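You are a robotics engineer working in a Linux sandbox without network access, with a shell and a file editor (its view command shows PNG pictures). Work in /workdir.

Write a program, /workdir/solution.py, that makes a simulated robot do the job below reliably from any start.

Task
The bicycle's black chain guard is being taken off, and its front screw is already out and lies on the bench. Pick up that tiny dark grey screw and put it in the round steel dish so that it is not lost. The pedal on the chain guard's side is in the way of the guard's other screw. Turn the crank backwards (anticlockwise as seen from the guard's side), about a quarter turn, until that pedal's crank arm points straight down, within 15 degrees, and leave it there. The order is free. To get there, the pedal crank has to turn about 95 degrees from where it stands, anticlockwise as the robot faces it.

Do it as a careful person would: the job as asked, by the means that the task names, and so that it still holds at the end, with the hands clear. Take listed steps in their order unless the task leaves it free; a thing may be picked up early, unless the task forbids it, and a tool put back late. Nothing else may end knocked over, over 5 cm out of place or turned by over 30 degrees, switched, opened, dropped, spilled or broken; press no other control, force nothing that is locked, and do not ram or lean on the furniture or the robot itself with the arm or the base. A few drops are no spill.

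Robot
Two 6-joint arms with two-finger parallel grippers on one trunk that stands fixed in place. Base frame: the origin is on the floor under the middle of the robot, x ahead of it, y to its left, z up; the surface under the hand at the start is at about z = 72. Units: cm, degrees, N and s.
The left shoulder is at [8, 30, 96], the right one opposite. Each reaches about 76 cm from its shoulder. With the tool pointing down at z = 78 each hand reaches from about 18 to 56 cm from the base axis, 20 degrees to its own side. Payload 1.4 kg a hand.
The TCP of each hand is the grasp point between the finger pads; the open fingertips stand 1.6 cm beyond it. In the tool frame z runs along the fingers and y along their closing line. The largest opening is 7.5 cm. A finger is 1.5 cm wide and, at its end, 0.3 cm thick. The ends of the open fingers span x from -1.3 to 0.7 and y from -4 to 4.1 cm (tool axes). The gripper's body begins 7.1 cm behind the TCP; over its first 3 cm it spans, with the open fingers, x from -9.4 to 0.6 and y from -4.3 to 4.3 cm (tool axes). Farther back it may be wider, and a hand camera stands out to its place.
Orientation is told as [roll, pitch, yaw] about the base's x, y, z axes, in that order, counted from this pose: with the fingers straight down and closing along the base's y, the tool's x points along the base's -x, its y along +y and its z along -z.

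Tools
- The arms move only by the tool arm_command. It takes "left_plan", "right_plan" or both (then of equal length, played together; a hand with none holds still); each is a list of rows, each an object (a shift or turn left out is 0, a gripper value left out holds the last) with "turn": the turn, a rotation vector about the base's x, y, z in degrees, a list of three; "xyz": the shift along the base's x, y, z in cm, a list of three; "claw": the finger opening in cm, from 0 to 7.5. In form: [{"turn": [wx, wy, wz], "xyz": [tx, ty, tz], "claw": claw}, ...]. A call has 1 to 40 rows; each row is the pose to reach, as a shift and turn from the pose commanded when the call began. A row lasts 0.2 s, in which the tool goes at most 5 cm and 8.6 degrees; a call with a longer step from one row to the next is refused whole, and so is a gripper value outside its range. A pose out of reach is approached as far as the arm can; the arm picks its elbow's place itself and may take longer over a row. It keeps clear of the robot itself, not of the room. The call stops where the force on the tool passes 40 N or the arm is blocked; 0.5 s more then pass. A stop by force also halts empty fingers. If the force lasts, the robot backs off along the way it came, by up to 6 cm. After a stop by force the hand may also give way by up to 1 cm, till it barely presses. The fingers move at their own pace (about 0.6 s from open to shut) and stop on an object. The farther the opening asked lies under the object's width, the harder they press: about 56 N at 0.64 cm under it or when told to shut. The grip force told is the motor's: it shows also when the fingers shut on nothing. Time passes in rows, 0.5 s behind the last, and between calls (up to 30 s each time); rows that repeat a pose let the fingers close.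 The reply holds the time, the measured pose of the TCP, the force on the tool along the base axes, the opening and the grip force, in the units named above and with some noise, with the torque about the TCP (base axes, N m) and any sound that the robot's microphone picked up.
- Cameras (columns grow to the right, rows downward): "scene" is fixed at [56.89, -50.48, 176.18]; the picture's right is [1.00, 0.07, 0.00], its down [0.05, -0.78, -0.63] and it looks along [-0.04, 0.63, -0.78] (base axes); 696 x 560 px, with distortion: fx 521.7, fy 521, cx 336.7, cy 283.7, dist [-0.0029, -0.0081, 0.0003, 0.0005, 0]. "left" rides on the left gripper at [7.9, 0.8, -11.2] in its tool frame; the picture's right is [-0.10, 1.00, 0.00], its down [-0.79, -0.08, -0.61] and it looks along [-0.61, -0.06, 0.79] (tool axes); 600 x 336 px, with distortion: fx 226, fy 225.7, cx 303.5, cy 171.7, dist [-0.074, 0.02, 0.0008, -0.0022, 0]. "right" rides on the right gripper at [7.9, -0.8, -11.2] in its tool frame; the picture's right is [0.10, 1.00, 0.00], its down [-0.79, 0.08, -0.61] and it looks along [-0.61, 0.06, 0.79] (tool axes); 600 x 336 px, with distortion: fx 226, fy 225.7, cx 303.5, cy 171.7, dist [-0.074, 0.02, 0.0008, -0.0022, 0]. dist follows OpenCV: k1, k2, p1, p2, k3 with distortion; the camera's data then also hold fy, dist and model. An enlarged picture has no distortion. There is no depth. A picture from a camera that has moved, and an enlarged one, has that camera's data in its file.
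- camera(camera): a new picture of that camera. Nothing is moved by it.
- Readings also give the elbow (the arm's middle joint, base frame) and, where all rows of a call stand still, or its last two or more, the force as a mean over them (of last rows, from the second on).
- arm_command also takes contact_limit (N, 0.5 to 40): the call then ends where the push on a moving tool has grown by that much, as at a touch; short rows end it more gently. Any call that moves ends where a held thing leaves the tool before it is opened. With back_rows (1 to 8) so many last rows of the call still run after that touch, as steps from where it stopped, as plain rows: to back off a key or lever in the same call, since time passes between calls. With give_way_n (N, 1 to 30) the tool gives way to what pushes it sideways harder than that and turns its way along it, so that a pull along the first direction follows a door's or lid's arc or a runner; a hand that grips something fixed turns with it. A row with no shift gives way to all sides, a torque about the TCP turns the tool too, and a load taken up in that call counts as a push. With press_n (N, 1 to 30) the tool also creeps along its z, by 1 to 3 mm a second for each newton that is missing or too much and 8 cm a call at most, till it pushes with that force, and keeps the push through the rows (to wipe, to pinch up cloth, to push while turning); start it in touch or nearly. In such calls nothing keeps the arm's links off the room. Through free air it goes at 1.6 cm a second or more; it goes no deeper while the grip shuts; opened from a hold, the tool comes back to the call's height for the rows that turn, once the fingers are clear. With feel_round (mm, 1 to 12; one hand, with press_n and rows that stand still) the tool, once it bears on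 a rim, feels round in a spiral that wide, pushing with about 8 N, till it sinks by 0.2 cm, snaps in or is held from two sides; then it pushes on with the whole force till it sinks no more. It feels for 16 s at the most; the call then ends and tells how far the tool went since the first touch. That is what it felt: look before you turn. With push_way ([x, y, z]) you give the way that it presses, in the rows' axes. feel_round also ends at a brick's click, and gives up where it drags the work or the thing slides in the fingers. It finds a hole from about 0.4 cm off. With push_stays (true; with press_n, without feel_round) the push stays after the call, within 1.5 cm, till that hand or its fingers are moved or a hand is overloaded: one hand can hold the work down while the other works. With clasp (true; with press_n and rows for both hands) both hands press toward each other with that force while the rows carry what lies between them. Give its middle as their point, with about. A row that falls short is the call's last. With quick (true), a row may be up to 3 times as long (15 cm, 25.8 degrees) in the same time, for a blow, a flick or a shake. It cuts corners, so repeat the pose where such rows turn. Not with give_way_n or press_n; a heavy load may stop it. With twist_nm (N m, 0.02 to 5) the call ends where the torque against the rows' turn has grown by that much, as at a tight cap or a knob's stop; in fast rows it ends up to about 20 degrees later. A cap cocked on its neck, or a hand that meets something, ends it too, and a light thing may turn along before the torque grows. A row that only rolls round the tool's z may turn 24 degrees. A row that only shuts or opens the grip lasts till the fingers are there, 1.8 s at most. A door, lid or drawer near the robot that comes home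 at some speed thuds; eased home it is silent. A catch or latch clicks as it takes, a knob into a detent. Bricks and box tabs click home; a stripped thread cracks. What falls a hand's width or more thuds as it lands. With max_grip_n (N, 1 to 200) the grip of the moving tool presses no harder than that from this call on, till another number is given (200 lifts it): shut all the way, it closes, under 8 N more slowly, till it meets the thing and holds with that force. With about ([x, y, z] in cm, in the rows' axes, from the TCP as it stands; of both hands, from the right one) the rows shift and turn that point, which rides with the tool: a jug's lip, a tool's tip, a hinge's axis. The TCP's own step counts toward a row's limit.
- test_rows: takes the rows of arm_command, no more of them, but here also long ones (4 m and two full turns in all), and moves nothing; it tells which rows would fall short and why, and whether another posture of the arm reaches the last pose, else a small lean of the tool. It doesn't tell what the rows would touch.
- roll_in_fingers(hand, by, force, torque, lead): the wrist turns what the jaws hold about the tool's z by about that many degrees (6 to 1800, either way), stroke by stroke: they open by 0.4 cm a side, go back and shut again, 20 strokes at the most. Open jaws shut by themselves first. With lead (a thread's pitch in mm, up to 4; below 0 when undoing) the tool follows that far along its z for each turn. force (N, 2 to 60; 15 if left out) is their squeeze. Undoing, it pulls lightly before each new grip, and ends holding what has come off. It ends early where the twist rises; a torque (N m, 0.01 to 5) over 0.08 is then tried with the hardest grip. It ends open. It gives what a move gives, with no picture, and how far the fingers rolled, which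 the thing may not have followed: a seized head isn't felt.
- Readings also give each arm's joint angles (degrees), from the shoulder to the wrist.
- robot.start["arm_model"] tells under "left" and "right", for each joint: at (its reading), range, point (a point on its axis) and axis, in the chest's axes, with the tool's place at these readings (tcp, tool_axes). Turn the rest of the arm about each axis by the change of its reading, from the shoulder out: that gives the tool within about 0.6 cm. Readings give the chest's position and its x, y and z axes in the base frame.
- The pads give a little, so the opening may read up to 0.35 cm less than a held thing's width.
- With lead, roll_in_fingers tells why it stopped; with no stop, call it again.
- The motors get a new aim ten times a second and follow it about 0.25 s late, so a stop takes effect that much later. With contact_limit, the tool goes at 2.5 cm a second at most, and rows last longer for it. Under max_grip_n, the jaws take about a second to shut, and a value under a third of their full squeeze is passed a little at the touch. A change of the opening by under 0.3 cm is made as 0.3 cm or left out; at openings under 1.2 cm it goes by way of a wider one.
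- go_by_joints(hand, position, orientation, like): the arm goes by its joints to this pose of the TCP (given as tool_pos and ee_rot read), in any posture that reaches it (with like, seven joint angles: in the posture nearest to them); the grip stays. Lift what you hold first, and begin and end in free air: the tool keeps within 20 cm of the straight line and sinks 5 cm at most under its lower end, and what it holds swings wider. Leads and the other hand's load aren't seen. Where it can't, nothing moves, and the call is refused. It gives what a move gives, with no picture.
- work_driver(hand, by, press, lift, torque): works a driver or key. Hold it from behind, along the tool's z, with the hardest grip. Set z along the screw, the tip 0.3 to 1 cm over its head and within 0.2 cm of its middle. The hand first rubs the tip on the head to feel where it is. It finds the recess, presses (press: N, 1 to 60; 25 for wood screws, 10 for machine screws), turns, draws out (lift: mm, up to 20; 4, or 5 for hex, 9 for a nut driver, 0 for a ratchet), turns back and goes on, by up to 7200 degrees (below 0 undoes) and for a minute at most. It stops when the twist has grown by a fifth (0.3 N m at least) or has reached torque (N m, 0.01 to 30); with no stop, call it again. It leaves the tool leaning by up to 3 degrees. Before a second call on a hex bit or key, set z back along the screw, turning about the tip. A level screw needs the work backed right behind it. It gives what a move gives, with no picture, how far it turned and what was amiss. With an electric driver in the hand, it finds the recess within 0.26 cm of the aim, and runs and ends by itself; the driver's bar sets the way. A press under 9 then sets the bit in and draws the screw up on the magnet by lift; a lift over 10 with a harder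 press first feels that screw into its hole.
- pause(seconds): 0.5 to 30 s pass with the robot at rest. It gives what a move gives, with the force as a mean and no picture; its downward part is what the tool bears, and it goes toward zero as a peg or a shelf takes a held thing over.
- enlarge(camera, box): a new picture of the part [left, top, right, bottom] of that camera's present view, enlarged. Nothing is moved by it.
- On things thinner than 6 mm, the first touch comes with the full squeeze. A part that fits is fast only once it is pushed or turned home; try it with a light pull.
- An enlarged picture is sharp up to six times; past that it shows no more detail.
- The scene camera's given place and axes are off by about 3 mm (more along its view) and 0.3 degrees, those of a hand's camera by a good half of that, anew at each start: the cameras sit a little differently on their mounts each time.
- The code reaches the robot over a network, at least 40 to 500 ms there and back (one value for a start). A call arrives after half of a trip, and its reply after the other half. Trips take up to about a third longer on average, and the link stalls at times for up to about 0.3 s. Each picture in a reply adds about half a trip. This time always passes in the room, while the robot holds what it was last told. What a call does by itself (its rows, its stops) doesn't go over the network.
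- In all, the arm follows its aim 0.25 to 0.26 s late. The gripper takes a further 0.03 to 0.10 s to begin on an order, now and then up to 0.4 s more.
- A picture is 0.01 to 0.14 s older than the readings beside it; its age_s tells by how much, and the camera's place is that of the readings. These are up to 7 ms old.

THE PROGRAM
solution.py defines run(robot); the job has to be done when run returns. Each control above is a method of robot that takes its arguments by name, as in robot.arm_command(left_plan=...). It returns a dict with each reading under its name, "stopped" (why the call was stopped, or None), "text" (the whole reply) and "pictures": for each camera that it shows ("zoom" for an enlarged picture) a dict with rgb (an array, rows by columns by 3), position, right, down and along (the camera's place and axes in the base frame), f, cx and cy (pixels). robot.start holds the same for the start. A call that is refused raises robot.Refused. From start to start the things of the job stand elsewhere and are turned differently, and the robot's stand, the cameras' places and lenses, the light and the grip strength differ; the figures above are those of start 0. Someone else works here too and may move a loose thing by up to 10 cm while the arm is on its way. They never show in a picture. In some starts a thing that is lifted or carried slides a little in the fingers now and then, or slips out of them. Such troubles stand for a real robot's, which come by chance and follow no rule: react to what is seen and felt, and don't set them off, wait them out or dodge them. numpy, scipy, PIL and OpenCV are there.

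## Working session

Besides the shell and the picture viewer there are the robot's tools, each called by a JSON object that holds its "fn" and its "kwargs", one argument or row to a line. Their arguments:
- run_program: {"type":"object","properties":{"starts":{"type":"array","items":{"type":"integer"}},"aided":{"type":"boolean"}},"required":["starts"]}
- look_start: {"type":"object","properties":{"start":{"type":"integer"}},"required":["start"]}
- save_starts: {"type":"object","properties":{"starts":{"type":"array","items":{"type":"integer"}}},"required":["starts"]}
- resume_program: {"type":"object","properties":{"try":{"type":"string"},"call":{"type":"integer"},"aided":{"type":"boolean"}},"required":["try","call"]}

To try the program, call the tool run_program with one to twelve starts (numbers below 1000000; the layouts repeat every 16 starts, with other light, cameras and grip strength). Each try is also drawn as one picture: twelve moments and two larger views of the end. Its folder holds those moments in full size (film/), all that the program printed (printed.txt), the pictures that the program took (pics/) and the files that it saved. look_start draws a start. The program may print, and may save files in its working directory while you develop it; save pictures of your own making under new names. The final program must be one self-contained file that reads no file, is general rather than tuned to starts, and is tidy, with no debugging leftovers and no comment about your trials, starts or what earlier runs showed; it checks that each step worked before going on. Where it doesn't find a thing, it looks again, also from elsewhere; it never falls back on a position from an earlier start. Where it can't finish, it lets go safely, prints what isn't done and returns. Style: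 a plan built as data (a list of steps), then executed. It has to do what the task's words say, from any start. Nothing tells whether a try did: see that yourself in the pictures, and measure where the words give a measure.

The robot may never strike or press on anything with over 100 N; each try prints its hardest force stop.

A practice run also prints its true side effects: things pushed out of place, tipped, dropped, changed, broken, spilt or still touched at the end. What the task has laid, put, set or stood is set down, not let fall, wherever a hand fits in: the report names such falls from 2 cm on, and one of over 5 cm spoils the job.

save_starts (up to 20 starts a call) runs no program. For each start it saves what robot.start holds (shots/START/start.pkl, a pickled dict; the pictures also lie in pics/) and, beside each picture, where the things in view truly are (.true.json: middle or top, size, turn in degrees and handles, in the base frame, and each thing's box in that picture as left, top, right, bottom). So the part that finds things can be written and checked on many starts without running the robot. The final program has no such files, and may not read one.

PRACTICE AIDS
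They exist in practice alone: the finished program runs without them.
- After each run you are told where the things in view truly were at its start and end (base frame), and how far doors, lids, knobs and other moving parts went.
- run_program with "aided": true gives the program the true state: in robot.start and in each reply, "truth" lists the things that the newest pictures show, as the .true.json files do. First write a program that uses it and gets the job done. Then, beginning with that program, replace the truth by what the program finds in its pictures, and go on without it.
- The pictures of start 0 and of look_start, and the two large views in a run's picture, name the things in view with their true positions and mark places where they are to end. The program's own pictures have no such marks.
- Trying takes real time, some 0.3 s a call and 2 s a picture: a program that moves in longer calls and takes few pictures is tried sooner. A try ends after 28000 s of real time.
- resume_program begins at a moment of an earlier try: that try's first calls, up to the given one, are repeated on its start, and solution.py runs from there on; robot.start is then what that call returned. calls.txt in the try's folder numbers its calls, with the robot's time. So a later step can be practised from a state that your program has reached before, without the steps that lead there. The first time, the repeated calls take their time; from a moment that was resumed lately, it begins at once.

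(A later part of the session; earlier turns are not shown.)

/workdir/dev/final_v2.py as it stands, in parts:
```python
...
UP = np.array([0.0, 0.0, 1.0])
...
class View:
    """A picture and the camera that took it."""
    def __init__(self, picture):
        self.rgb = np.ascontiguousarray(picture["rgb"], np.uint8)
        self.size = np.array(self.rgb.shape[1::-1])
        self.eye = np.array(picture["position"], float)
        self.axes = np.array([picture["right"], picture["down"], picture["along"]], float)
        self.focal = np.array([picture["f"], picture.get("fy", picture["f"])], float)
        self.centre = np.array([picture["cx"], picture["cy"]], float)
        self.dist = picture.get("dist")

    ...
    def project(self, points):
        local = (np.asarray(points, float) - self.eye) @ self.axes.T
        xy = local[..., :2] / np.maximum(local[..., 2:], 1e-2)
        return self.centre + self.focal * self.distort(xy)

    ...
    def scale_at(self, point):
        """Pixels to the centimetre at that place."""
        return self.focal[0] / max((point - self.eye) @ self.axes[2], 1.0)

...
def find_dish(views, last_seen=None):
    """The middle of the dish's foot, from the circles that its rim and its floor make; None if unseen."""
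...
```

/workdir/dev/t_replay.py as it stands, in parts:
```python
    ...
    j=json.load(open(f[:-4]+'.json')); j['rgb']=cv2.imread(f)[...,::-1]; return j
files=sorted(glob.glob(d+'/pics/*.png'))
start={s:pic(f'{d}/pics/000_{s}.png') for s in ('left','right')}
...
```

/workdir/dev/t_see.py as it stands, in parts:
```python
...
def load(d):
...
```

View /workdir/pics/a.png

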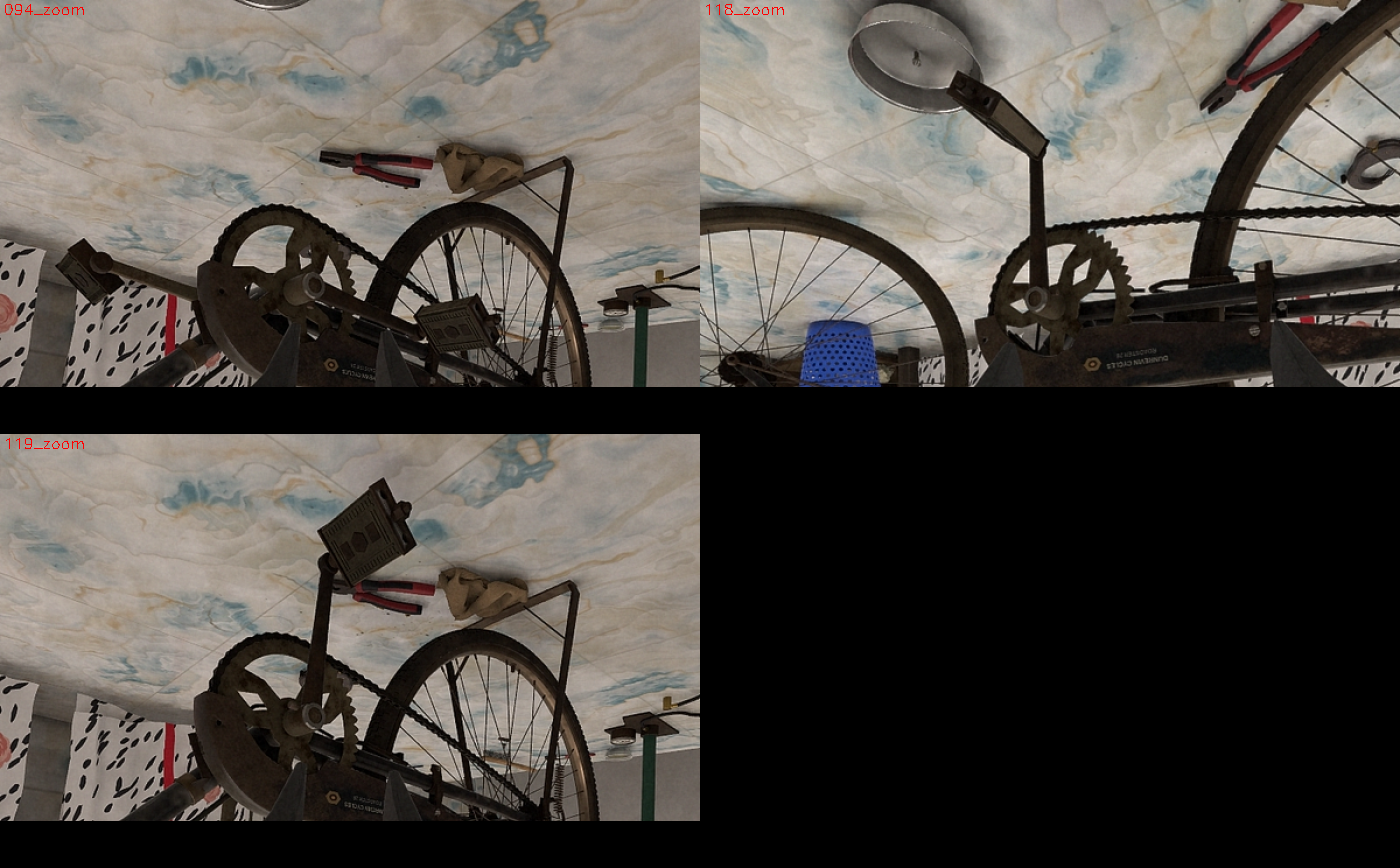

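{"fn": "run_program", "kwargs": {
  "starts": [174410,185612,196814,208015,219210,230412,241614,252815,264004,275203,286406,297608]
}}

```text
start 174410: the program ran to its end; ended at 150 s after 102 calls; force stops 0; side effects: none; picture: runs/027_start174410/film.png
truly, at the start (base frame, cm): front guard screw middle [61.6, 3.9, 72.7], turned -47.0 degrees; steel parts dish middle [47.0, -16.2, 74.1], turned 14.0 degrees; pedal crank middle [73.4, 0.1, 105.8], turned to 44.0 degrees (shut 0.0, open 360.0); flat screwdriver middle [48.4, -39.5, 73.1], turned -60.0 degrees; right pedal middle [59.8, 18.0, 107.1], turned to -0.0 degrees (shut 0.0, open 360.0); brown rag middle [72.2, 36.2, 73.5], its own corners [[77.3, 38.5, 72.1], [74.8, 46.2, 72.0], [70.0, 37.9, 72.1], [78.1, 31.1, 72.1]], 25% lying open; bicycle stand middle [74.9, 48.4, 88.6], turned to -0.0 degrees (shut 0.0, open 72.0); rear brake stirrup middle [74.5, 14.6, 105.3], slid to -0.0 (shut 0.0, open 0.4); rear sprocket middle [70.2, 50.2, 111.2], turned to 105.5 degrees (shut 0.0, open 360.0); chain guard middle [69.5, 14.0, 111.3], turned -90.0 degrees
truly, at the end (base frame, cm): front guard screw middle [47.0, -16.1, 74.1], turned -82.0 degrees; steel parts dish middle [47.0, -16.2, 74.1], turned 15.0 degrees; pedal crank middle [73.4, 0.1, 105.8], turned to -47.9 degrees (shut 0.0, open 360.0); flat screwdriver middle [48.4, -39.5, 73.1], turned -60.0 degrees
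truly, parts that move: pedal crank turns from 0 (shut) to 360 (open) degrees: 44 at the start, -48.3 to 44 on the way, -47.9 at the end; right pedal turns from 0 (shut) to 360 (open) degrees: -0 at the start, -0 to 97.1 on the way, 97.1 at the end; bicycle stand turns from 0 (shut) to 72 (open) degrees: -0 at the start, -0 to -0 on the way, -0 at the end; rear brake stirrup slides from 0 (shut) to 4 (open) mm: -0 at the start, -0 to -0 on the way, -0 at the end; rear sprocket turns from 0 (shut) to 360 (open) degrees: 105.5 at the start, 103.2 to 105.5 on the way, 103.2 at the end; front guard bracket turns from 0 (shut) to 0 (open) degrees: -0 at the start, -0 to -0 on the way, -0 at the end; long brake rod slides from -1 (shut) to 5 (open) mm: -0 at the start, -0 to -0 on the way, -0 at the end; lower bell crank turns from -1 (shut) to 5 (open) degrees: -0 at the start, -0 to -0 on the way, -0 at the end
The screw is in the dish and the crank points down.

start 185612: the program ran to its end; ended at 174 s after 95 calls; force stops 0; side effects: none; picture: runs/027_start185612/film.png
truly, at the start (base frame, cm): front guard screw middle [55.7, -8.6, 72.7], turned 138.0 degrees; steel parts dish middle [50.5, -19.1, 74.1], turned -81.0 degrees; pedal crank middle [73.4, 5.1, 105.8], turned to 44.0 degrees (shut 0.0, open 360.0); flat screwdriver middle [48.4, -43.6, 73.1], turned -60.0 degrees; right pedal middle [59.8, 23.0, 107.1], turned to -0.0 degrees (shut 0.0, open 360.0); brown rag middle [72.2, 41.2, 73.5], its own corners [[77.3, 43.5, 72.1], [74.8, 51.2, 72.0], [70.0, 42.9, 72.1], [78.1, 36.1, 72.1]], 25% lying open; rear brake stirrup middle [74.5, 19.6, 105.3], slid to -0.0 (shut 0.0, open 0.4); chain guard middle [69.5, 19.0, 111.3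], turned -90.0 degrees; bicycle stand middle [74.9, 53.4, 88.6], turned to -0.0 degrees (shut 0.0, open 72.0); front wheel middle [70.3, -56.6, 106.2], turned to 0.9 degrees (shut 0.0, open 360.0)
truly, at the end (base frame, cm): front guard screw middle [50.6, -19.0, 74.1], turned 97.0 degrees; steel parts dish middle [50.5, -19.1, 74.1], turned -81.0 degrees; pedal crank middle [73.4, 5.1, 105.8], turned to -48.8 degrees (shut 0.0, open 360.0); flat screwdriver middle [48.4, -43.6, 73.1], turned -60.0 degrees; right pedal middle [59.7, 5.6, 88.0], turned to 97.2 degrees (shut 0.0, open 360.0)
truly, parts that move: pedal crank turns from 0 (shut) to 360 (open) degrees: 44 at the start, -48.8 to 44 on the way, -48.8 at the end; right pedal turns from 0 (shut) to 360 (open) degrees: -0 at the start, -0 to 97.2 on the way, 97.2 at the end; rear brake stirrup slides from 0 (shut) to 4 (open) mm: -0 at the start, -0 to -0 on the way, -0 at the end; bicycle stand turns from 0 (shut) to 72 (open) degrees: -0 at the start, -0 to -0 on the way, -0 at the end; front wheel turns from 0 (shut) to 360 (open) degrees: 0.9 at the start, 0.9 to 0.9 on the way, 0.9 at the end; long brake rod slides from -1 (shut) to 5 (open) mm: -0 at the start, -0 to -0 on the way, -0 at the end; front guard bracket turns from 0 (shut) to 0 (open) degrees: -0 at the start, -0 to -0 on the way, -0 at the end; rear guard bracket turns from 0 (shut) to 0 (open) degrees: -0 at the start, -0 to -0 on the way, -0 at the end
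The screw is in the dish and the crank points down.

start 196814: the program ran to its end; ended at 141 s after 98 calls; force stops 0; side effects: none; picture: runs/027_start196814/film.png
truly, at the start (base frame, cm): front guard screw middle [55.1, 7.7, 72.7], turned -172.0 degrees; steel parts dish middle [46.3, -9.4, 74.1], turned -11.0 degrees; pedal crank middle [73.4, 0.1, 105.8], turned to 44.0 degrees (shut 0.0, open 360.0); flat screwdriver middle [48.4, -30.9, 73.1], turned -60.0 degrees; right pedal middle [59.8, 18.0, 107.1], turned to -0.0 degrees (shut 0.0, open 360.0); brown rag middle [72.2, 36.2, 73.5], its own corners [[77.3, 38.5, 72.1], [74.8, 46.2, 72.0], [70.0, 37.9, 72.1], [78.1, 31.1, 72.1]], 25% lying open; rear guard bracket middle [68.6, 24.2, 111.0], turned to -0.0 degrees (shut 0.0, open 0.0); bicycle stand middle [74.9, 48.4, 88.6], turned to -0.0 degrees (shut 0.0, open 72.0); stand catch middle [66.8, 53.6, 109.1], turned to -0.0 degrees (shut 0.0, open 90.0); rear sprocket middle [70.2, 50.2, 111.2], turned to 105.5 degrees (shut 0.0, open 360.0); chain guard middle [69.5, 14.0, 111.3], turned -90.0 degrees
truly, at the end (base frame, cm): steel parts dish middle [46.3, -9.4, 74.1], turned -10.0 degrees; pedal crank middle [73.4, 0.1, 105.8], turned to -49.7 degrees (shut 0.0, open 360.0); flat screwdriver middle [48.4, -30.9, 73.1], turned -60.0 degrees
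truly, parts that move: pedal crank turns from 0 (shut) to 360 (open) degrees: 44 at the start, -49.7 to 44 on the way, -49.7 at the end; right pedal turns from 0 (shut) to 360 (open) degrees: -0 at the start, -0.7 to 94.1 on the way, 94.1 at the end; rear guard bracket turns from 0 (shut) to 0 (open) degrees: -0 at the start, -0 to -0 on the way, -0 at the end; bicycle stand turns from 0 (shut) to 72 (open) degrees: -0 at the start, -0 to -0 on the way, -0 at the end; stand catch turns from 0 (shut) to 90 (open) degrees: -0 at the start, -0 to -0 on the way, -0 at the end; rear sprocket turns from 0 (shut) to 360 (open) degrees: 105.5 at the start, 105.4 to 105.5 on the way, 105.4 at the end; long brake rod slides from -1 (shut) to 5 (open) mm: -0 at the start, -0 to -0 on the way, -0 at the end; lower bell crank turns from -1 (shut) to 5 (open) degrees: -0 at the start, -0 to -0 on the way, -0 at the end
The screw is in the dish and the crank points down.

start 208015: the program ran to its end; ended at 150 s after 101 calls; force stops 0; side effects: none; picture: runs/027_start208015/film.png
truly, at the start (base frame, cm): front guard screw middle [64.3, -2.2, 72.7], turned 117.0 degrees; steel parts dish middle [65.9, -21.7, 74.1], turned -7.0 degrees; pedal crank middle [73.4, 0.1, 105.8], turned to 44.0 degrees (shut 0.0, open 360.0); flat screwdriver middle [52.2, -42.6, 73.1], turned -60.0 degrees; right pedal middle [59.8, 18.0, 107.1], turned to -0.0 degrees (shut 0.0, open 360.0); brown rag middle [72.2, 36.2, 73.5], its own corners [[77.3, 38.5, 72.1], [74.8, 46.2, 72.0], [70.0, 37.9, 72.1], [78.1, 31.1, 72.1]], 25% lying open; bicycle stand middle [74.9, 48.4, 88.6], turned to -0.0 degrees (shut 0.0, open 72.0); stand catch middle [66.8, 53.6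, 109.1], turned to -0.0 degrees (shut 0.0, open 90.0); rear brake stirrup middle [74.5, 14.6, 105.3], slid to -0.0 (shut 0.0, open 0.4); rear sprocket middle [70.2, 50.2, 111.2], turned to 105.5 degrees (shut 0.0, open 360.0); chain guard middle [69.5, 14.0, 111.3], turned -90.0 degrees
truly, at the end (base frame, cm): front guard screw middle [65.8, -21.7, 74.1], turned 100.0 degrees; steel parts dish middle [65.9, -21.7, 74.1], turned -7.0 degrees; pedal crank middle [73.4, 0.1, 105.8], turned to -50.1 degrees (shut 0.0, open 360.0); flat screwdriver middle [52.2, -42.6, 73.1], turned -60.0 degrees
truly, parts that move: pedal crank turns from 0 (shut) to 360 (open) degrees: 44 at the start, -50.1 to 44 on the way, -50.1 at the end; right pedal turns from 0 (shut) to 360 (open) degrees: -0 at the start, -0.3 to 95.1 on the way, 95.1 at the end; bicycle stand turns from 0 (shut) to 72 (open) degrees: -0 at the start, -0 to -0 on the way, -0 at the end; stand catch turns from 0 (shut) to 90 (open) degrees: -0 at the start, -0 to -0 on the way, -0 at the end; rear brake stirrup slides from 0 (shut) to 4 (open) mm: -0 at the start, -0 to -0 on the way, -0 at the end; rear sprocket turns from 0 (shut) to 360 (open) degrees: 105.5 at the start, 103.5 to 105.5 on the way, 103.5 at the end; front guard bracket turns from 0 (shut) to 0 (open) degrees: -0 at the start, -0 to -0 on the way, -0 at the end; long brake rod slides from -1 (shut) to 5 (open) mm: -0 at the start, -0 to -0 on the way, -0 at the end
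The screw is in the dish and the crank points down.

start 219210: the program ran to its end; ended at 160 s after 102 calls; force stops 0; side effects: none; picture: runs/027_start219210/film.png
truly, at the start (base frame, cm): front guard screw middle [61.6, 3.9, 72.7], turned -47.0 degrees; steel parts dish middle [47.0, -16.2, 74.1], turned 14.0 degrees; pedal crank middle [73.4, 0.1, 105.8], turned to 44.0 degrees (shut 0.0, open 360.0); flat screwdriver middle [48.4, -39.5, 73.1], turned -60.0 degrees; right pedal middle [59.8, 18.0, 107.1], turned to -0.0 degrees (shut 0.0, open 360.0); brown rag middle [72.2, 36.2, 73.5], its own corners [[77.3, 38.5, 72.1], [74.8, 46.2, 72.0], [70.0, 37.9, 72.1], [78.1, 31.1, 72.1]], 25% lying open; rear guard bracket middle [68.6, 24.2, 111.0], turned to -0.0 degrees (shut 0.0, open 0.0); rear guard screw middle [68.3, 23.4, 112.7], turned -90.0 degrees; bicycle stand middle [74.9, 48.4, 88.6], turned to -0.0 degrees (shut 0.0, open 72.0); rear brake stirrup middle [74.5, 14.6, 105.3], slid to -0.0 (shut 0.0, open 0.4); chain guard middle [69.5, 14.0, 111.3], turned -90.0 degrees
truly, at the end (base frame, cm): front guard screw middle [46.8, -16.0, 74.1], turned -84.0 degrees; steel parts dish middle [47.0, -16.2, 74.1], turned 15.0 degrees; pedal crank middle [73.4, 0.1, 105.8], turned to -47.9 degrees (shut 0.0, open 360.0); flat screwdriver middle [48.4, -39.5, 73.1], turned -60.0 degrees
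truly, parts that move: pedal crank turns from 0 (shut) to 360 (open) degrees: 44 at the start, -47.9 to 44 on the way, -47.9 at the end; right pedal turns from 0 (shut) to 360 (open) degrees: -0 at the start, -0 to 100.7 on the way, 100.7 at the end; rear guard bracket turns from 0 (shut) to 0 (open) degrees: -0 at the start, -0 to -0 on the way, -0 at the end; bicycle stand turns from 0 (shut) to 72 (open) degrees: -0 at the start, -0 to -0 on the way, -0 at the end; rear brake stirrup slides from 0 (shut) to 4 (open) mm: -0 at the start, -0 to -0 on the way, -0 at the end; long brake rod slides from -1 (shut) to 5 (open) mm: -0 at the start, -0 to -0 on the way, -0 at the end; pliers handle turns from -13 (shut) to 22 (open) degrees: -0 at the start, -0 to -0 on the way, -0 at the end; lower bell crank turns from -1 (shut) to 5 (open) degrees: -0 at the start, -0 to -0 on the way, -0 at the end
The screw is in the dish and the crank points down.

start 230412: the program ran to its end; ended at 161 s after 111 calls; force stops 0; side effects: none; picture: runs/027_start230412/film.png
truly, at the start (base frame, cm): front guard screw middle [55.7, -8.6, 72.7], turned 138.0 degrees; steel parts dish middle [50.5, -19.1, 74.1], turned -81.0 degrees; pedal crank middle [73.4, 5.1, 105.8], turned to 44.0 degrees (shut 0.0, open 360.0); flat screwdriver middle [48.4, -43.6, 73.1], turned -60.0 degrees; right pedal middle [59.8, 23.0, 107.1], turned to -0.0 degrees (shut 0.0, open 360.0); rear guard screw middle [68.3, 28.4, 112.7], turned -90.0 degrees; brown rag middle [72.2, 41.2, 73.5], its own corners [[77.3, 43.5, 72.1], [74.8, 51.2, 72.0], [70.0, 42.9, 72.1], [78.1, 36.1, 72.1]], 25% lying open; rear brake stirrup middle [74.5, 19.6, 105.3], slid to -0.0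 (shut 0.0, open 0.4); chain guard middle [69.5, 19.0, 111.3], turned -90.0 degrees; bicycle stand middle [74.9, 53.4, 88.6], turned to -0.0 degrees (shut 0.0, open 72.0); front wheel middle [70.3, -56.6, 106.2], turned to 0.9 degrees (shut 0.0, open 360.0)
truly, at the end (base frame, cm): front guard screw middle [50.6, -19.1, 74.1], turned 90.0 degrees; steel parts dish middle [50.5, -19.1, 74.1], turned -81.0 degrees; pedal crank middle [73.4, 5.1, 105.8], turned to -48.1 degrees (shut 0.0, open 360.0); flat screwdriver middle [48.4, -43.6, 73.1], turned -60.0 degrees; right pedal middle [59.7, 5.9, 88.0], turned to 97.6 degrees (shut 0.0, open 360.0)
truly, parts that move: pedal crank turns from 0 (shut) to 360 (open) degrees: 44 at the start, -48.1 to 44 on the way, -48.1 at the end; right pedal turns from 0 (shut) to 360 (open) degrees: -0 at the start, -0 to 97.6 on the way, 97.6 at the end; rear brake stirrup slides from 0 (shut) to 4 (open) mm: -0 at the start, -0 to -0 on the way, -0 at the end; bicycle stand turns from 0 (shut) to 72 (open) degrees: -0 at the start, -0 to -0 on the way, -0 at the end; front wheel turns from 0 (shut) to 360 (open) degrees: 0.9 at the start, 0.9 to 0.9 on the way, 0.9 at the end; rear guard bracket turns from 0 (shut) to 0 (open) degrees: -0 at the start, -0 to -0 on the way, -0 at the end; long brake rod slides from -1 (shut) to 5 (open) mm: -0 at the start, -0 to -0 on the way, -0 at the end; lower bell crank turns from -1 (shut) to 5 (open) degrees: -0 at the start, -0 to -0 on the way, -0 at the end
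The screw is in the dish and the crank points down.

start 241614: the program ran to its end; ended at 141 s after 94 calls; force stops 0; side effects: none; picture: runs/027_start241614/film.png
truly, at the start (base frame, cm): front guard screw middle [55.1, 7.7, 72.7], turned -172.0 degrees; steel parts dish middle [46.3, -9.4, 74.1], turned -11.0 degrees; pedal crank middle [73.4, 0.1, 105.8], turned to 44.0 degrees (shut 0.0, open 360.0); flat screwdriver middle [48.4, -30.9, 73.1], turned -60.0 degrees; right pedal middle [59.8, 18.0, 107.1], turned to -0.0 degrees (shut 0.0, open 360.0); brown rag middle [72.2, 36.2, 73.5], its own corners [[77.3, 38.5, 72.1], [74.8, 46.2, 72.0], [70.0, 37.9, 72.1], [78.1, 31.1, 72.1]], 25% lying open; bicycle stand middle [74.9, 48.4, 88.6], turned to -0.0 degrees (shut 0.0, open 72.0); stand catch middle [66.8, 53.6, 109.1], turned to -0.0 degrees (shut 0.0, open 90.0); rear brake stirrup middle [74.5, 14.6, 105.3], slid to -0.0 (shut 0.0, open 0.4); rear sprocket middle [70.2, 50.2, 111.2], turned to 105.5 degrees (shut 0.0, open 360.0); chain guard middle [69.5, 14.0, 111.3], turned -90.0 degrees
truly, at the end (base frame, cm): front guard screw middle [46.3, -8.9, 74.1], turned 146.0 degrees; steel parts dish middle [46.3, -9.4, 74.1], turned -10.0 degrees; pedal crank middle [73.4, 0.1, 105.8], turned to -47.2 degrees (shut 0.0, open 360.0); flat screwdriver middle [48.4, -30.9, 73.1], turned -60.0 degrees
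truly, parts that move: pedal crank turns from 0 (shut) to 360 (open) degrees: 44 at the start, -47.2 to 44 on the way, -47.2 at the end; right pedal turns from 0 (shut) to 360 (open) degrees: -0 at the start, -0 to 92.9 on the way, 92.9 at the end; bicycle stand turns from 0 (shut) to 72 (open) degrees: -0 at the start, -0 to -0 on the way, -0 at the end; stand catch turns from 0 (shut) to 90 (open) degrees: -0 at the start, -0 to -0 on the way, -0 at the end; rear brake stirrup slides from 0 (shut) to 4 (open) mm: -0 at the start, -0 to -0 on the way, -0 at the end; rear sprocket turns from 0 (shut) to 360 (open) degrees: 105.5 at the start, 105 to 105.5 on the way, 105 at the end; front guard bracket turns from 0 (shut) to 0 (open) degrees: -0 at the start, -0 to -0 on the way, -0 at the end; long brake rod slides from -1 (shut) to 5 (open) mm: -0 at the start, -0 to -0 on the way, -0 at the end
The screw is in the dish and the crank points down.

start 252815: the program ran to its end; ended at 145 s after 93 calls; force stops 0; side effects: none; picture: runs/027_start252815/film.png
truly, at the start (base frame, cm): front guard screw middle [64.3, -2.2, 72.7], turned 117.0 degrees; steel parts dish middle [65.9, -21.7, 74.1], turned -7.0 degrees; pedal crank middle [73.4, 0.1, 105.8], turned to 44.0 degrees (shut 0.0, open 360.0); flat screwdriver middle [52.2, -42.6, 73.1], turned -60.0 degrees; right pedal middle [59.8, 18.0, 107.1], turned to -0.0 degrees (shut 0.0, open 360.0); brown rag middle [72.2, 36.2, 73.5], its own corners [[77.3, 38.5, 72.1], [74.8, 46.2, 72.0], [70.0, 37.9, 72.1], [78.1, 31.1, 72.1]], 25% lying open; bicycle stand middle [74.9, 48.4, 88.6], turned to -0.0 degrees (shut 0.0, open 72.0); rear sprocket middle [70.2, 50.2, 111.2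], turned to 105.5 degrees (shut 0.0, open 360.0); chain guard middle [69.5, 14.0, 111.3], turned -90.0 degrees
truly, at the end (base frame, cm): steel parts dish middle [65.9, -21.7, 74.1], turned -7.0 degrees; pedal crank middle [73.4, 0.1, 105.8], turned to -50.5 degrees (shut 0.0, open 360.0); flat screwdriver middle [52.2, -42.6, 73.1], turned -60.0 degrees
truly, parts that move: pedal crank turns from 0 (shut) to 360 (open) degrees: 44 at the start, -50.5 to 44 on the way, -50.5 at the end; right pedal turns from 0 (shut) to 360 (open) degrees: -0 at the start, -2.2 to 94.7 on the way, 93 at the end; bicycle stand turns from 0 (shut) to 72 (open) degrees: -0 at the start, -0 to -0 on the way, -0 at the end; rear sprocket turns from 0 (shut) to 360 (open) degrees: 105.5 at the start, 103.9 to 105.5 on the way, 103.9 at the end; long brake rod slides from -1 (shut) to 5 (open) mm: -0 at the start, -0 to -0 on the way, -0 at the end; lower bell crank turns from -1 (shut) to 5 (open) degrees: -0 at the start, -0 to -0 on the way, -0 at the end; rear guard bracket turns from 0 (shut) to 0 (open) degrees: -0 at the start, -0 to -0 on the way, -0 at the end; front guard bracket turns from 0 (shut) to 0 (open) degrees: -0 at the start, -0 to -0 on the way, -0 at the end
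The screw is in the dish and the crank points down.

start 264004: the program ran to its end; ended at 157 s after 95 calls; force stops 0; side effects: none; picture: runs/027_start264004/film.png
truly, at the start (base frame, cm): front guard screw middle [53.1, 3.1, 72.7], turned 112.0 degrees; steel parts dish middle [53.3, -9.2, 74.1], turned 174.0 degrees; pedal crank middle [68.4, 0.1, 105.8], turned to 44.0 degrees (shut 0.0, open 360.0); flat screwdriver middle [43.4, -27.4, 73.1], turned -60.0 degrees; right pedal middle [54.8, 18.0, 107.1], turned to -0.0 degrees (shut 0.0, open 360.0); brown rag middle [67.2, 36.2, 73.5], its own corners [[72.3, 38.5, 72.1], [69.8, 46.2, 72.0], [65.0, 37.9, 72.1], [73.1, 31.1, 72.1]], 25% lying open; bicycle stand middle [69.9, 48.4, 88.6], turned to -0.0 degrees (shut 0.0, open 72.0); rear brake stirrup middle [69.5, 14.6, 105.3], slid to -0.0 (shut 0.0, open 0.4); stand catch middle [61.8, 53.6, 109.1], turned to -0.0 degrees (shut 0.0, open 90.0); rear sprocket middle [65.2, 50.2, 111.2], turned to 105.5 degrees (shut 0.0, open 360.0); chain guard middle [64.5, 14.0, 111.3], turned -90.0 degrees; lower bell crank middle [67.2, -6.2, 110.0], turned to -0.0 degrees (shut -1.0, open 5.0); rear wheel middle [69.9, 50.1, 111.2], turned to 0.0 degrees (shut 0.0, open 360.0); pliers handle middle [78.7, 23.6, 72.9], turned to -0.0 degrees (shut -13.0, open 22.0); front wheel middle [65.3, -61.6, 106.2], turned to 0.9 degrees (shut 0.0, open 360.0)
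truly, at the end (base frame, cm): front guard screw middle [53.0, -9.3, 74.1], turned 140.0 degrees; steel parts dish middle [53.3, -9.2, 74.1], turned 174.0 degrees; pedal crank middle [68.4, 0.1, 105.8], turned to -50.1 degrees (shut 0.0, open 360.0); flat screwdriver middle [43.4, -27.4, 73.1], turned -60.0 degrees; rear guard bracket middle [63.6, 24.2, 111.0], turned to -0.0 degrees (shut 0.0, open 0.0); rear guard screw middle [63.3, 23.4, 112.7], turned -90.0 degrees; right pedal middle [54.7, 0.2, 88.0], turned to 96.3 degrees (shut 0.0, open 360.0)
truly, parts that move: pedal crank turns from 0 (shut) to 360 (open) degrees: 44 at the start, -50.1 to 44 on the way, -50.1 at the end; right pedal turns from 0 (shut) to 360 (open) degrees: -0 at the start, -0 to 96.3 on the way, 96.3 at the end; bicycle stand turns from 0 (shut) to 72 (open) degrees: -0 at the start, -0 to -0 on the way, -0 at the end; rear brake stirrup slides from 0 (shut) to 4 (open) mm: -0 at the start, -0 to -0 on the way, -0 at the end; stand catch turns from 0 (shut) to 90 (open) degrees: -0 at the start, -0 to -0 on the way, -0 at the end; rear sprocket turns from 0 (shut) to 360 (open) degrees: 105.5 at the start, -120.1 to 105.5 on the way, -120.1 at the end; lower bell crank turns from -1 (shut) to 5 (open) degrees: -0 at the start, -0 to -0 on the way, -0 at the end; rear wheel turns from 0 (shut) to 360 (open) degrees: 0 at the start, 0 to 0 on the way, 0 at the end
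The screw is in the dish and the crank points down.

start 275203: the program ran to its end; ended at 140 s after 94 calls; force stops 0; side effects: none; picture: runs/027_start275203/film.png
truly, at the start (base frame, cm): front guard screw middle [57.5, 5.4, 72.7], turned 84.0 degrees; steel parts dish middle [63.7, -13.1, 74.1], turned 73.0 degrees; pedal crank middle [68.4, 5.1, 105.8], turned to 44.0 degrees (shut 0.0, open 360.0); flat screwdriver middle [48.7, -37.6, 73.1], turned -60.0 degrees; right pedal middle [54.8, 23.0, 107.1], turned to -0.0 degrees (shut 0.0, open 360.0); rear guard bracket middle [63.6, 29.2, 111.0], turned to -0.0 degrees (shut 0.0, open 0.0); brown rag middle [67.2, 41.2, 73.5], its own corners [[72.3, 43.5, 72.1], [69.8, 51.2, 72.0], [65.0, 42.9, 72.1], [73.1, 36.1, 72.1]], 25% lying open; chain guard middle [64.5, 19.0, 111.3], turned -90.0 degrees; bicycle stand middle [69.9, 53.4, 88.6], turned to -0.0 degrees (shut 0.0, open 72.0); front wheel middle [65.3, -56.6, 106.2], turned to 0.9 degrees (shut 0.0, open 360.0); stand catch middle [61.8, 58.6, 109.1], turned to -0.0 degrees (shut 0.0, open 90.0); pliers handle middle [78.7, 28.6, 72.9], turned to -0.0 degrees (shut -13.0, open 22.0); rear sprocket middle [65.2, 55.2, 111.2], turned to 105.5 degrees (shut 0.0, open 360.0)
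truly, at the end (base frame, cm): front guard screw middle [64.0, -13.4, 74.1], turned 49.0 degrees; steel parts dish middle [63.7, -13.1, 74.1], turned 73.0 degrees; pedal crank middle [68.4, 5.1, 105.8], turned to -49.6 degrees (shut 0.0, open 360.0); flat screwdriver middle [48.7, -37.6, 73.1], turned -60.0 degrees; right pedal middle [54.7, 5.4, 88.0], turned to 94.1 degrees (shut 0.0, open 360.0); rear guard bracket middle [63.6, 29.2, 111.0], turned to -0.0 degrees (shut 0.0, open 0.0); rear guard screw middle [63.3, 28.4, 112.7], turned -90.0 degrees; chain guard middle [64.5, 18.9, 111.3], turned -90.0 degrees
truly, parts that move: pedal crank turns from 0 (shut) to 360 (open) degrees: 44 at the start, -49.6 to 44 on the way, -49.6 at the end; right pedal turns from 0 (shut) to 360 (open) degrees: -0 at the start, -3.1 to 94.1 on the way, 94.1 at the end; rear guard bracket turns from 0 (shut) to 0 (open) degrees: -0 at the start, -0 to -0 on the way, -0 at the end; bicycle stand turns from 0 (shut) to 72 (open) degrees: -0 at the start, -0 to -0 on the way, -0 at the end; front wheel turns from 0 (shut) to 360 (open) degrees: 0.9 at the start, 0.9 to 0.9 on the way, 0.9 at the end; stand catch turns from 0 (shut) to 90 (open) degrees: -0 at the start, -0 to -0 on the way, -0 at the end; pliers handle turns from -13 (shut) to 22 (open) degrees: -0 at the start, -0 to -0 on the way, -0 at the end; rear sprocket turns from 0 (shut) to 360 (open) degrees: 105.5 at the start, 102.5 to 105.5 on the way, 102.5 at the end
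The screw is in the dish and the crank points down.

start 286406: the program ran to its end; ended at 149 s after 97 calls; force stops 0; side effects: none; picture: runs/027_start286406/film.png
truly, at the start (base frame, cm): front guard screw middle [46.3, -12.4, 72.7], turned -149.0 degrees; steel parts dish middle [44.0, -32.4, 74.1], turned 19.0 degrees; pedal crank middle [68.4, 0.1, 105.8], turned to 44.0 degrees (shut 0.0, open 360.0); flat screwdriver middle [43.4, -55.2, 73.1], turned -60.0 degrees; right pedal middle [54.8, 18.0, 107.1], turned to -0.0 degrees (shut 0.0, open 360.0); brown rag middle [67.2, 36.2, 73.5], its own corners [[72.3, 38.5, 72.1], [69.8, 46.2, 72.0], [65.0, 37.9, 72.1], [73.1, 31.1, 72.1]], 25% lying open; rear guard bracket middle [63.6, 24.2, 111.0], turned to -0.0 degrees (shut 0.0, open 0.0); bicycle stand middle [69.9, 48.4, 88.6], turned to -0.0 degrees (shut 0.0, open 72.0); stand catch middle [61.8, 53.6, 109.1], turned to -0.0 degrees (shut 0.0, open 90.0); rear sprocket middle [65.2, 50.2, 111.2], turned to 105.5 degrees (shut 0.0, open 360.0); chain guard middle [64.5, 14.0, 111.3], turned -90.0 degrees; pliers handle middle [78.7, 23.6, 72.9], turned to -0.0 degrees (shut -13.0, open 22.0); rear wheel middle [69.9, 50.1, 111.2], turned to 0.0 degrees (shut 0.0, open 360.0); front wheel middle [65.3, -61.6, 106.2], turned to 0.9 degrees (shut 0.0, open 360.0)
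truly, at the end (base frame, cm): front guard screw middle [44.3, -32.5, 74.1], turned -177.0 degrees; steel parts dish middle [44.0, -32.4, 74.1], turned 19.0 degrees; pedal crank middle [68.4, 0.1, 105.8], turned to -49.8 degrees (shut 0.0, open 360.0); flat screwdriver middle [43.4, -55.2, 73.1], turned -60.0 degrees; rear guard bracket middle [63.6, 24.2, 111.0], turned to -0.0 degrees (shut 0.0, open 0.0); rear guard screw middle [63.3, 23.4, 112.7], turned -90.0 degrees; right pedal middle [54.7, 0.3, 88.0], turned to 93.4 degrees (shut 0.0, open 360.0); stand catch middle [61.8, 53.6, 109.1], turned to -0.0 degrees (shut 0.0, open 90.0)
truly, parts that move: pedal crank turns from 0 (shut) to 360 (open) degrees: 44 at the start, -49.8 to 44 on the way, -49.8 at the end; right pedal turns from 0 (shut) to 360 (open) degrees: -0 at the start, -0.2 to 93.4 on the way, 93.4 at the end; rear guard bracket turns from 0 (shut) to 0 (open) degrees: -0 at the start, -0 to -0 on the way, -0 at the end; bicycle stand turns from 0 (shut) to 72 (open) degrees: -0 at the start, -0 to -0 on the way, -0 at the end; stand catch turns from 0 (shut) to 90 (open) degrees: -0 at the start, -0 to -0 on the way, -0 at the end; rear sprocket turns from 0 (shut) to 360 (open) degrees: 105.5 at the start, -119.5 to 105.5 on the way, -119.5 at the end; pliers handle turns from -13 (shut) to 22 (open) degrees: -0 at the start, -0 to -0 on the way, -0 at the end; rear wheel turns from 0 (shut) to 360 (open) degrees: 0 at the start, 0 to 0 on the way, 0 at the end
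The screw is in the dish and the crank points down.

start 297608: the program ran to its end; ended at 156 s after 99 calls; force stops 0; side effects: none; picture: runs/027_start297608/film.png
truly, at the start (base frame, cm): front guard screw middle [52.8, -3.0, 72.7], turned 104.0 degrees; steel parts dish middle [63.8, -16.8, 74.1], turned 117.0 degrees; pedal crank middle [73.4, 5.1, 105.8], turned to 44.0 degrees (shut 0.0, open 360.0); flat screwdriver middle [48.4, -41.5, 73.1], turned -60.0 degrees; right pedal middle [59.8, 23.0, 107.1], turned to -0.0 degrees (shut 0.0, open 360.0); brown rag middle [72.2, 41.2, 73.5], its own corners [[77.3, 43.5, 72.1], [74.8, 51.2, 72.0], [70.0, 42.9, 72.1], [78.1, 36.1, 72.1]], 25% lying open; rear brake stirrup middle [74.5, 19.6, 105.3], slid to -0.0 (shut 0.0, open 0.4); chain guard middle [69.5, 19.0, 111.3], turned -90.0 degrees; bicycle stand middle [74.9, 53.4, 88.6], turned to -0.0 degrees (shut 0.0, open 72.0); front wheel middle [70.3, -56.6, 106.2], turned to 0.9 degrees (shut 0.0, open 360.0); stand catch middle [66.8, 58.6, 109.1], turned to -0.0 degrees (shut 0.0, open 90.0)
truly, at the end (base frame, cm): front guard screw middle [63.5, -16.9, 73.8], turned 86.0 degrees; steel parts dish middle [63.8, -16.8, 74.1], turned 117.0 degrees; pedal crank middle [73.4, 5.1, 105.8], turned to -46.6 degrees (shut 0.0, open 360.0); flat screwdriver middle [48.4, -41.5, 73.1], turned -60.0 degrees; right pedal middle [59.7, 6.3, 88.0], turned to 87.9 degrees (shut 0.0, open 360.0)
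truly, parts that move: pedal crank turns from 0 (shut) to 360 (open) degrees: 44 at the start, -46.6 to 44 on the way, -46.6 at the end; right pedal turns from 0 (shut) to 360 (open) degrees: -0 at the start, -6.1 to 90.1 on the way, 87.9 at the end; rear brake stirrup slides from 0 (shut) to 4 (open) mm: -0 at the start, -0 to -0 on the way, -0 at the end; bicycle stand turns from 0 (shut) to 72 (open) degrees: -0 at the start, -0 to -0 on the way, -0 at the end; front wheel turns from 0 (shut) to 360 (open) degrees: 0.9 at the start, 0.9 to 0.9 on the way, 0.9 at the end; stand catch turns from 0 (shut) to 90 (open) degrees: -0 at the start, -0 to -0 on the way, -0 at the end; long brake rod slides from -1 (shut) to 5 (open) mm: -0 at the start, -0 to -0 on the way, -0 at the end; front guard bracket turns from 0 (shut) to 0 (open) degrees: -0 at the start, -0 to -0 on the way, -0 at the end
The screw is in the dish and the crank points down.
```

```bash
cd /workdir && cat > dev/endcrop.py <<'EOF'
import sys,glob,json,os
exec(open('dev/final_v2.py').read())
rows=[]
for d in sys.argv[1:]:
    fs=sorted(glob.glob(d+'/pics/*.png')); vs=[]
    for f in fs:
        j=f[:-4]+'.json'
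        if not os.path.exists(j): continue
        c=json.load(open(j)); vs.append((os.path.basename(f),c,f))
    def mk(c,f):
        c=dict(c); c['rgb']=cv2.imread(f)[...,::-1]; return View(c)
    # the last pictures of the try, and the last scene tiles
    scene=[(n,mk(c,f)) for n,c,f in vs if c['position'][2]>160 and 'zoom' in n]
    tiles=scene[-4:-2]
    dish=find_dish([v for n,v in scene[-4:]]); print(d,dish,[n for n,v in scene[-4:]])
    row=[]
    for n,v in [(n,mk(c,f)) for n,c,f in vs if 'zoom' in n][::-1]:
        p=v.project(dish+2*UP); r=int(10*v.scale_at(dish))
        if np.all(p>r*.5) and np.all(p<v.size-r*.5):
            im=cv2.resize(cv2.getRectSubPix(v.rgb,(2*r,2*r),tuple(map(float,p))),(300,300),interpolation=cv2.INTER_CUBIC)
            cv2.putText(im,d.split('start')[1]+' '+n+' of '+vs[-1][0][:3],(2,14),0,.5,(255,0,0),1); row.append(im)
        if len(row)==4: break
    rows.append(np.hstack(row))
cv2.imwrite('pics/a.png',np.vstack(rows)[...,::-1])
EOF
python3 dev/endcrop.py runs/027_start196814 runs/027_start252815 runs/016_start5000 runs/016_start33410
```

```text
runs/027_start196814 [ 46.4 -10.6  72. ] ['076_zoom.png', '077_zoom.png', '087_zoom.png', '111_zoom.png']
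runs/027_start252815 [ 65.8 -20.4  72. ] ['072_zoom.png', '073_zoom.png', '083_zoom.png', '108_zoom.png']
runs/016_start5000 [ 63.8 -16.2  72. ] ['079_zoom.png', '080_zoom.png', '090_zoom.png', '115_zoom.png']
runs/016_start33410 None ['076_zoom.png', '077_zoom.png', '087_zoom.png', '113_zoom.png']Traceback (most recent call last):
  File "/workdir/dev/endcrop.py", line 18, in <module>
    p=v.project(dish+2*UP); r=int(10*v.scale_at(dish))
                ~~~~^~~~~
TypeError: unsupported operand type(s) for +: 'NoneType' and 'float'
```

View /workdir/pics/a.png

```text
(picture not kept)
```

```bash
cd /workdir && cat > dev/endcrop.py <<'EOF'
import sys,glob,json,os
exec(open('dev/final_v2.py').read())
rows=[]
def mk(c,f):
    c=dict(c); c['rgb']=cv2.imread(f)[...,::-1]; return View(c)
for d in sys.argv[1:]:
    vs=[(os.path.basename(f),mk(json.load(open(f[:-4]+'.json')),f)) for f in sorted(glob.glob(d+'/pics/*.png')) if os.path.exists(f[:-4]+'.json')]
    dish=find_dish([v for n,v in vs[-16:]]); print(d,dish)
    scene=[v for n,v in vs if 'scene' in n][-1]; last=sorted(glob.glob(d+'/film/*.png'))[-1]
    end=copy(scene); end.rgb=np.ascontiguousarray(cv2.imread(last)[...,::-1]); assert end.rgb.shape==scene.rgb.shape,(end.rgb.shape,scene.rgb.shape)
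    row=[]
    for n,v in [('END FRAME',end)]+[(n,v) for n,v in vs if 'zoom' in n][::-1]:
        p=v.project(dish+2*UP); r=int(10*v.scale_at(dish))
        if np.all(p>r*.3) and np.all(p<v.size-r*.3):
            im=cv2.resize(cv2.getRectSubPix(v.rgb,(2*r,2*r),tuple(map(float,p))),(280,280),interpolation=cv2.INTER_CUBIC)
            cv2.putText(im,d.split('start')[1]+' '+n[:9]+' of '+vs[-1][0][:3],(2,14),0,.5,(255,0,0),1); row.append(im)
        if len(row)==4: break
    rows.append(np.hstack(row))
cv2.imwrite('pics/b.png',np.vstack(rows)[...,::-1])
EOF
python3 dev/endcrop.py runs/027_start196814 runs/027_start252815 runs/016_start5000 runs/016_start33410
```

```text
runs/027_start196814 [ 46.4 -10.6  72. ]Traceback (most recent call last):
  File "/workdir/dev/endcrop.py", line 10, in <module>
    end=copy(scene); end.rgb=np.ascontiguousarray(cv2.imread(last)[...,::-1]); assert end.rgb.shape==scene.rgb.shape,(end.rgb.shape,scene.rgb.shape)
                                                                                      ^^^^^^^^^^^^^^^^^^^^^^^^^^^^^^
AssertionError: ((400, 640, 3), (560, 696, 3))
```

```bash
cd /workdir && python3 - <<'EOF'
s=open('dev/endcrop.py').read()
s=s.replace("end.rgb=np.ascontiguousarray(cv2.imread(last)[...,::-1]); assert","fr=cv2.imread(last)[...,::-1]; w=round(400*696/560); x0=(640-w)//2; end.rgb=cv2.resize(np.ascontiguousarray(fr[:,x0:x0+w]),(696,560),interpolation=cv2.INTER_CUBIC); assert")
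open('dev/endcrop.py','w').write(s)
EOF
python3 dev/endcrop.py runs/027_start196814 runs/027_start252815 runs/016_start5000 runs/016_start33410
```

```text
runs/027_start196814 [ 46.4 -10.6  72. ]
runs/027_start252815 [ 65.8 -20.4  72. ]
runs/016_start5000 [ 63.8 -16.2  72. ]
runs/016_start33410 [ 69.6 -20.2  72. ]
```

View /workdir/pics/b.png

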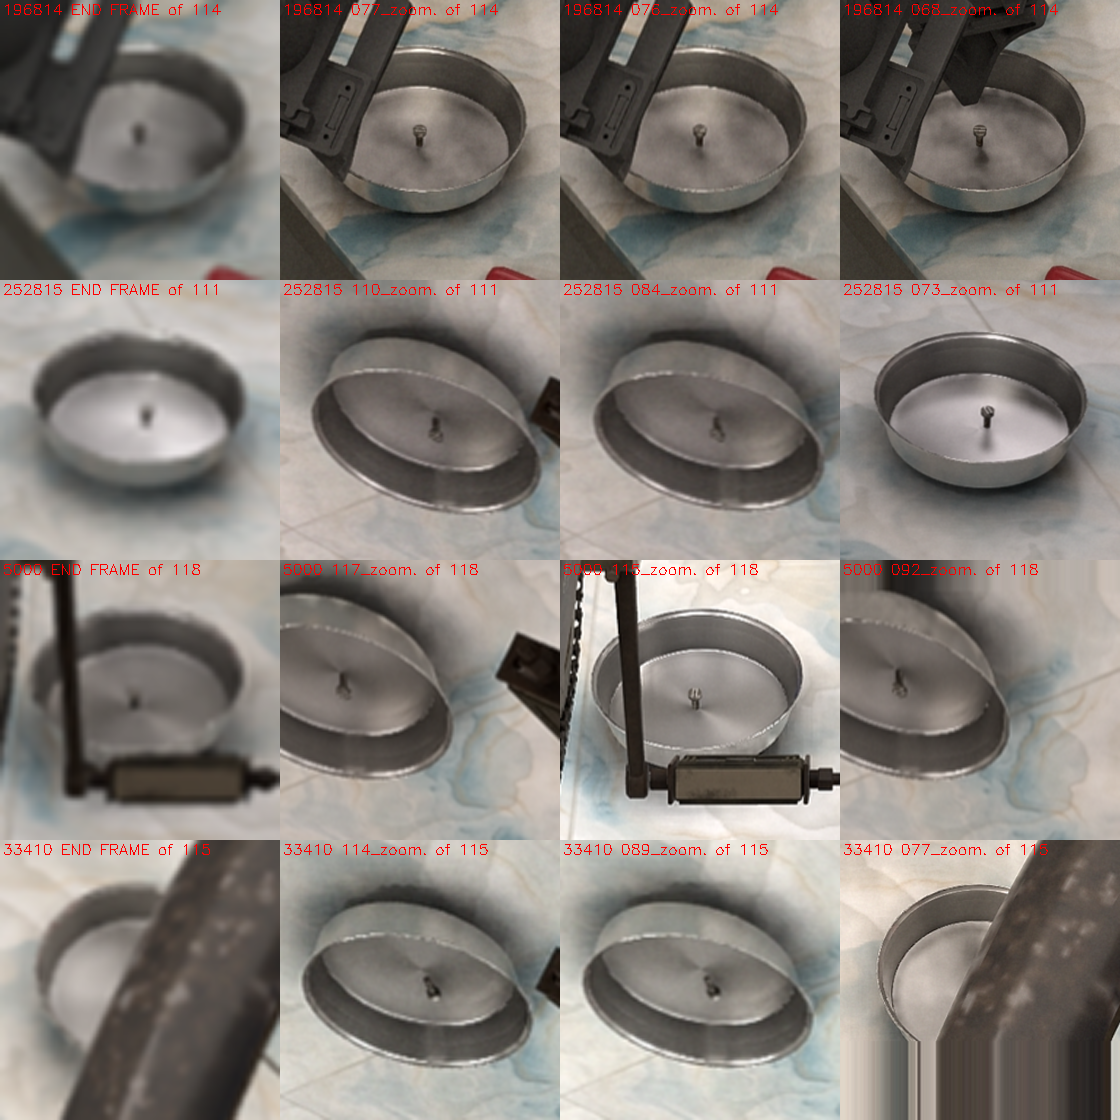

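```bash
cd /workdir && cmp solution.py runs/027_start297608/solution.py && cmp solution.py runs/026_start40005/solution.py && echo same; grep -nE "open\(|pickle|imread|imwrite|truth|DEV|time\.sleep|import " solution.py; grep -niE "#.*(trial|start [0-9]|run [0-9]|earlier)" solution.py; awk 'length>120' solution.py | wc -l; cat runs/02[67]_*/printed.txt | sort | uniq -c; tail -42 solution.py
```

```text
same
7:from collections import namedtuple
8:from copy import copy
9:from itertools import product
10:from operator import itemgetter
12:import cv2
13:import numpy as np
14:from scipy.optimize import least_squares
15:from scipy.spatial.transform import Rotation
0
     24 The screw is in the dish and the crank points down.
            self.way_out = None

    def rest_arms(self):
        for arm in self.arms:
            arm.retire()


# ---------------------------------------------------------------- the plan

Goal = namedtuple("Goal", "what tries steps")   # a step that returns true has found the goal reached

PLAN = [
    Goal("put the screw in the dish", 8, [
        Job.map_bench, Job.locate_crank, Job.make_room, Job.locate_screw, Job.plan_pick, Job.approach_screw,
        Job.straddle_screw, Job.lift_screw, Job.carry_screw, Job.set_screw_down, Job.check_screw, Job.get_clear]),
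    Goal("put the dish back in its place", 3, [Job.dish_is_home, Job.return_dish]),
    Goal("turn the crank straight down", 4, [
        Job.map_bench, Job.locate_crank, Job.grip_pedal, Job.turn_crank, Job.get_clear, Job.check_crank]),
    Goal("take the hands clear", 3, [Job.get_clear, Job.rest_arms]),
]


def pursue(job, goal):
    """Run the goal's steps, from the first one again after any trouble; tell if it was reached."""
    for job.attempt in range(goal.tries):
        try:
            for step in [Job.get_clear, *goal.steps]:
                if step(job):
                    break
            return True
        except (Trouble, job.robot.Refused) as trouble:
            print(f"Trying to {goal.what}: {trouble}.")
    return False


def run(robot):
    job = Job(robot)
    undone = []
    for goal in PLAN:
        if not pursue(job, goal):
            undone.append(goal.what)
    print("Not done: " + "; ".join(undone) + "." if undone else "The screw is in the dish and the crank points down.")
```

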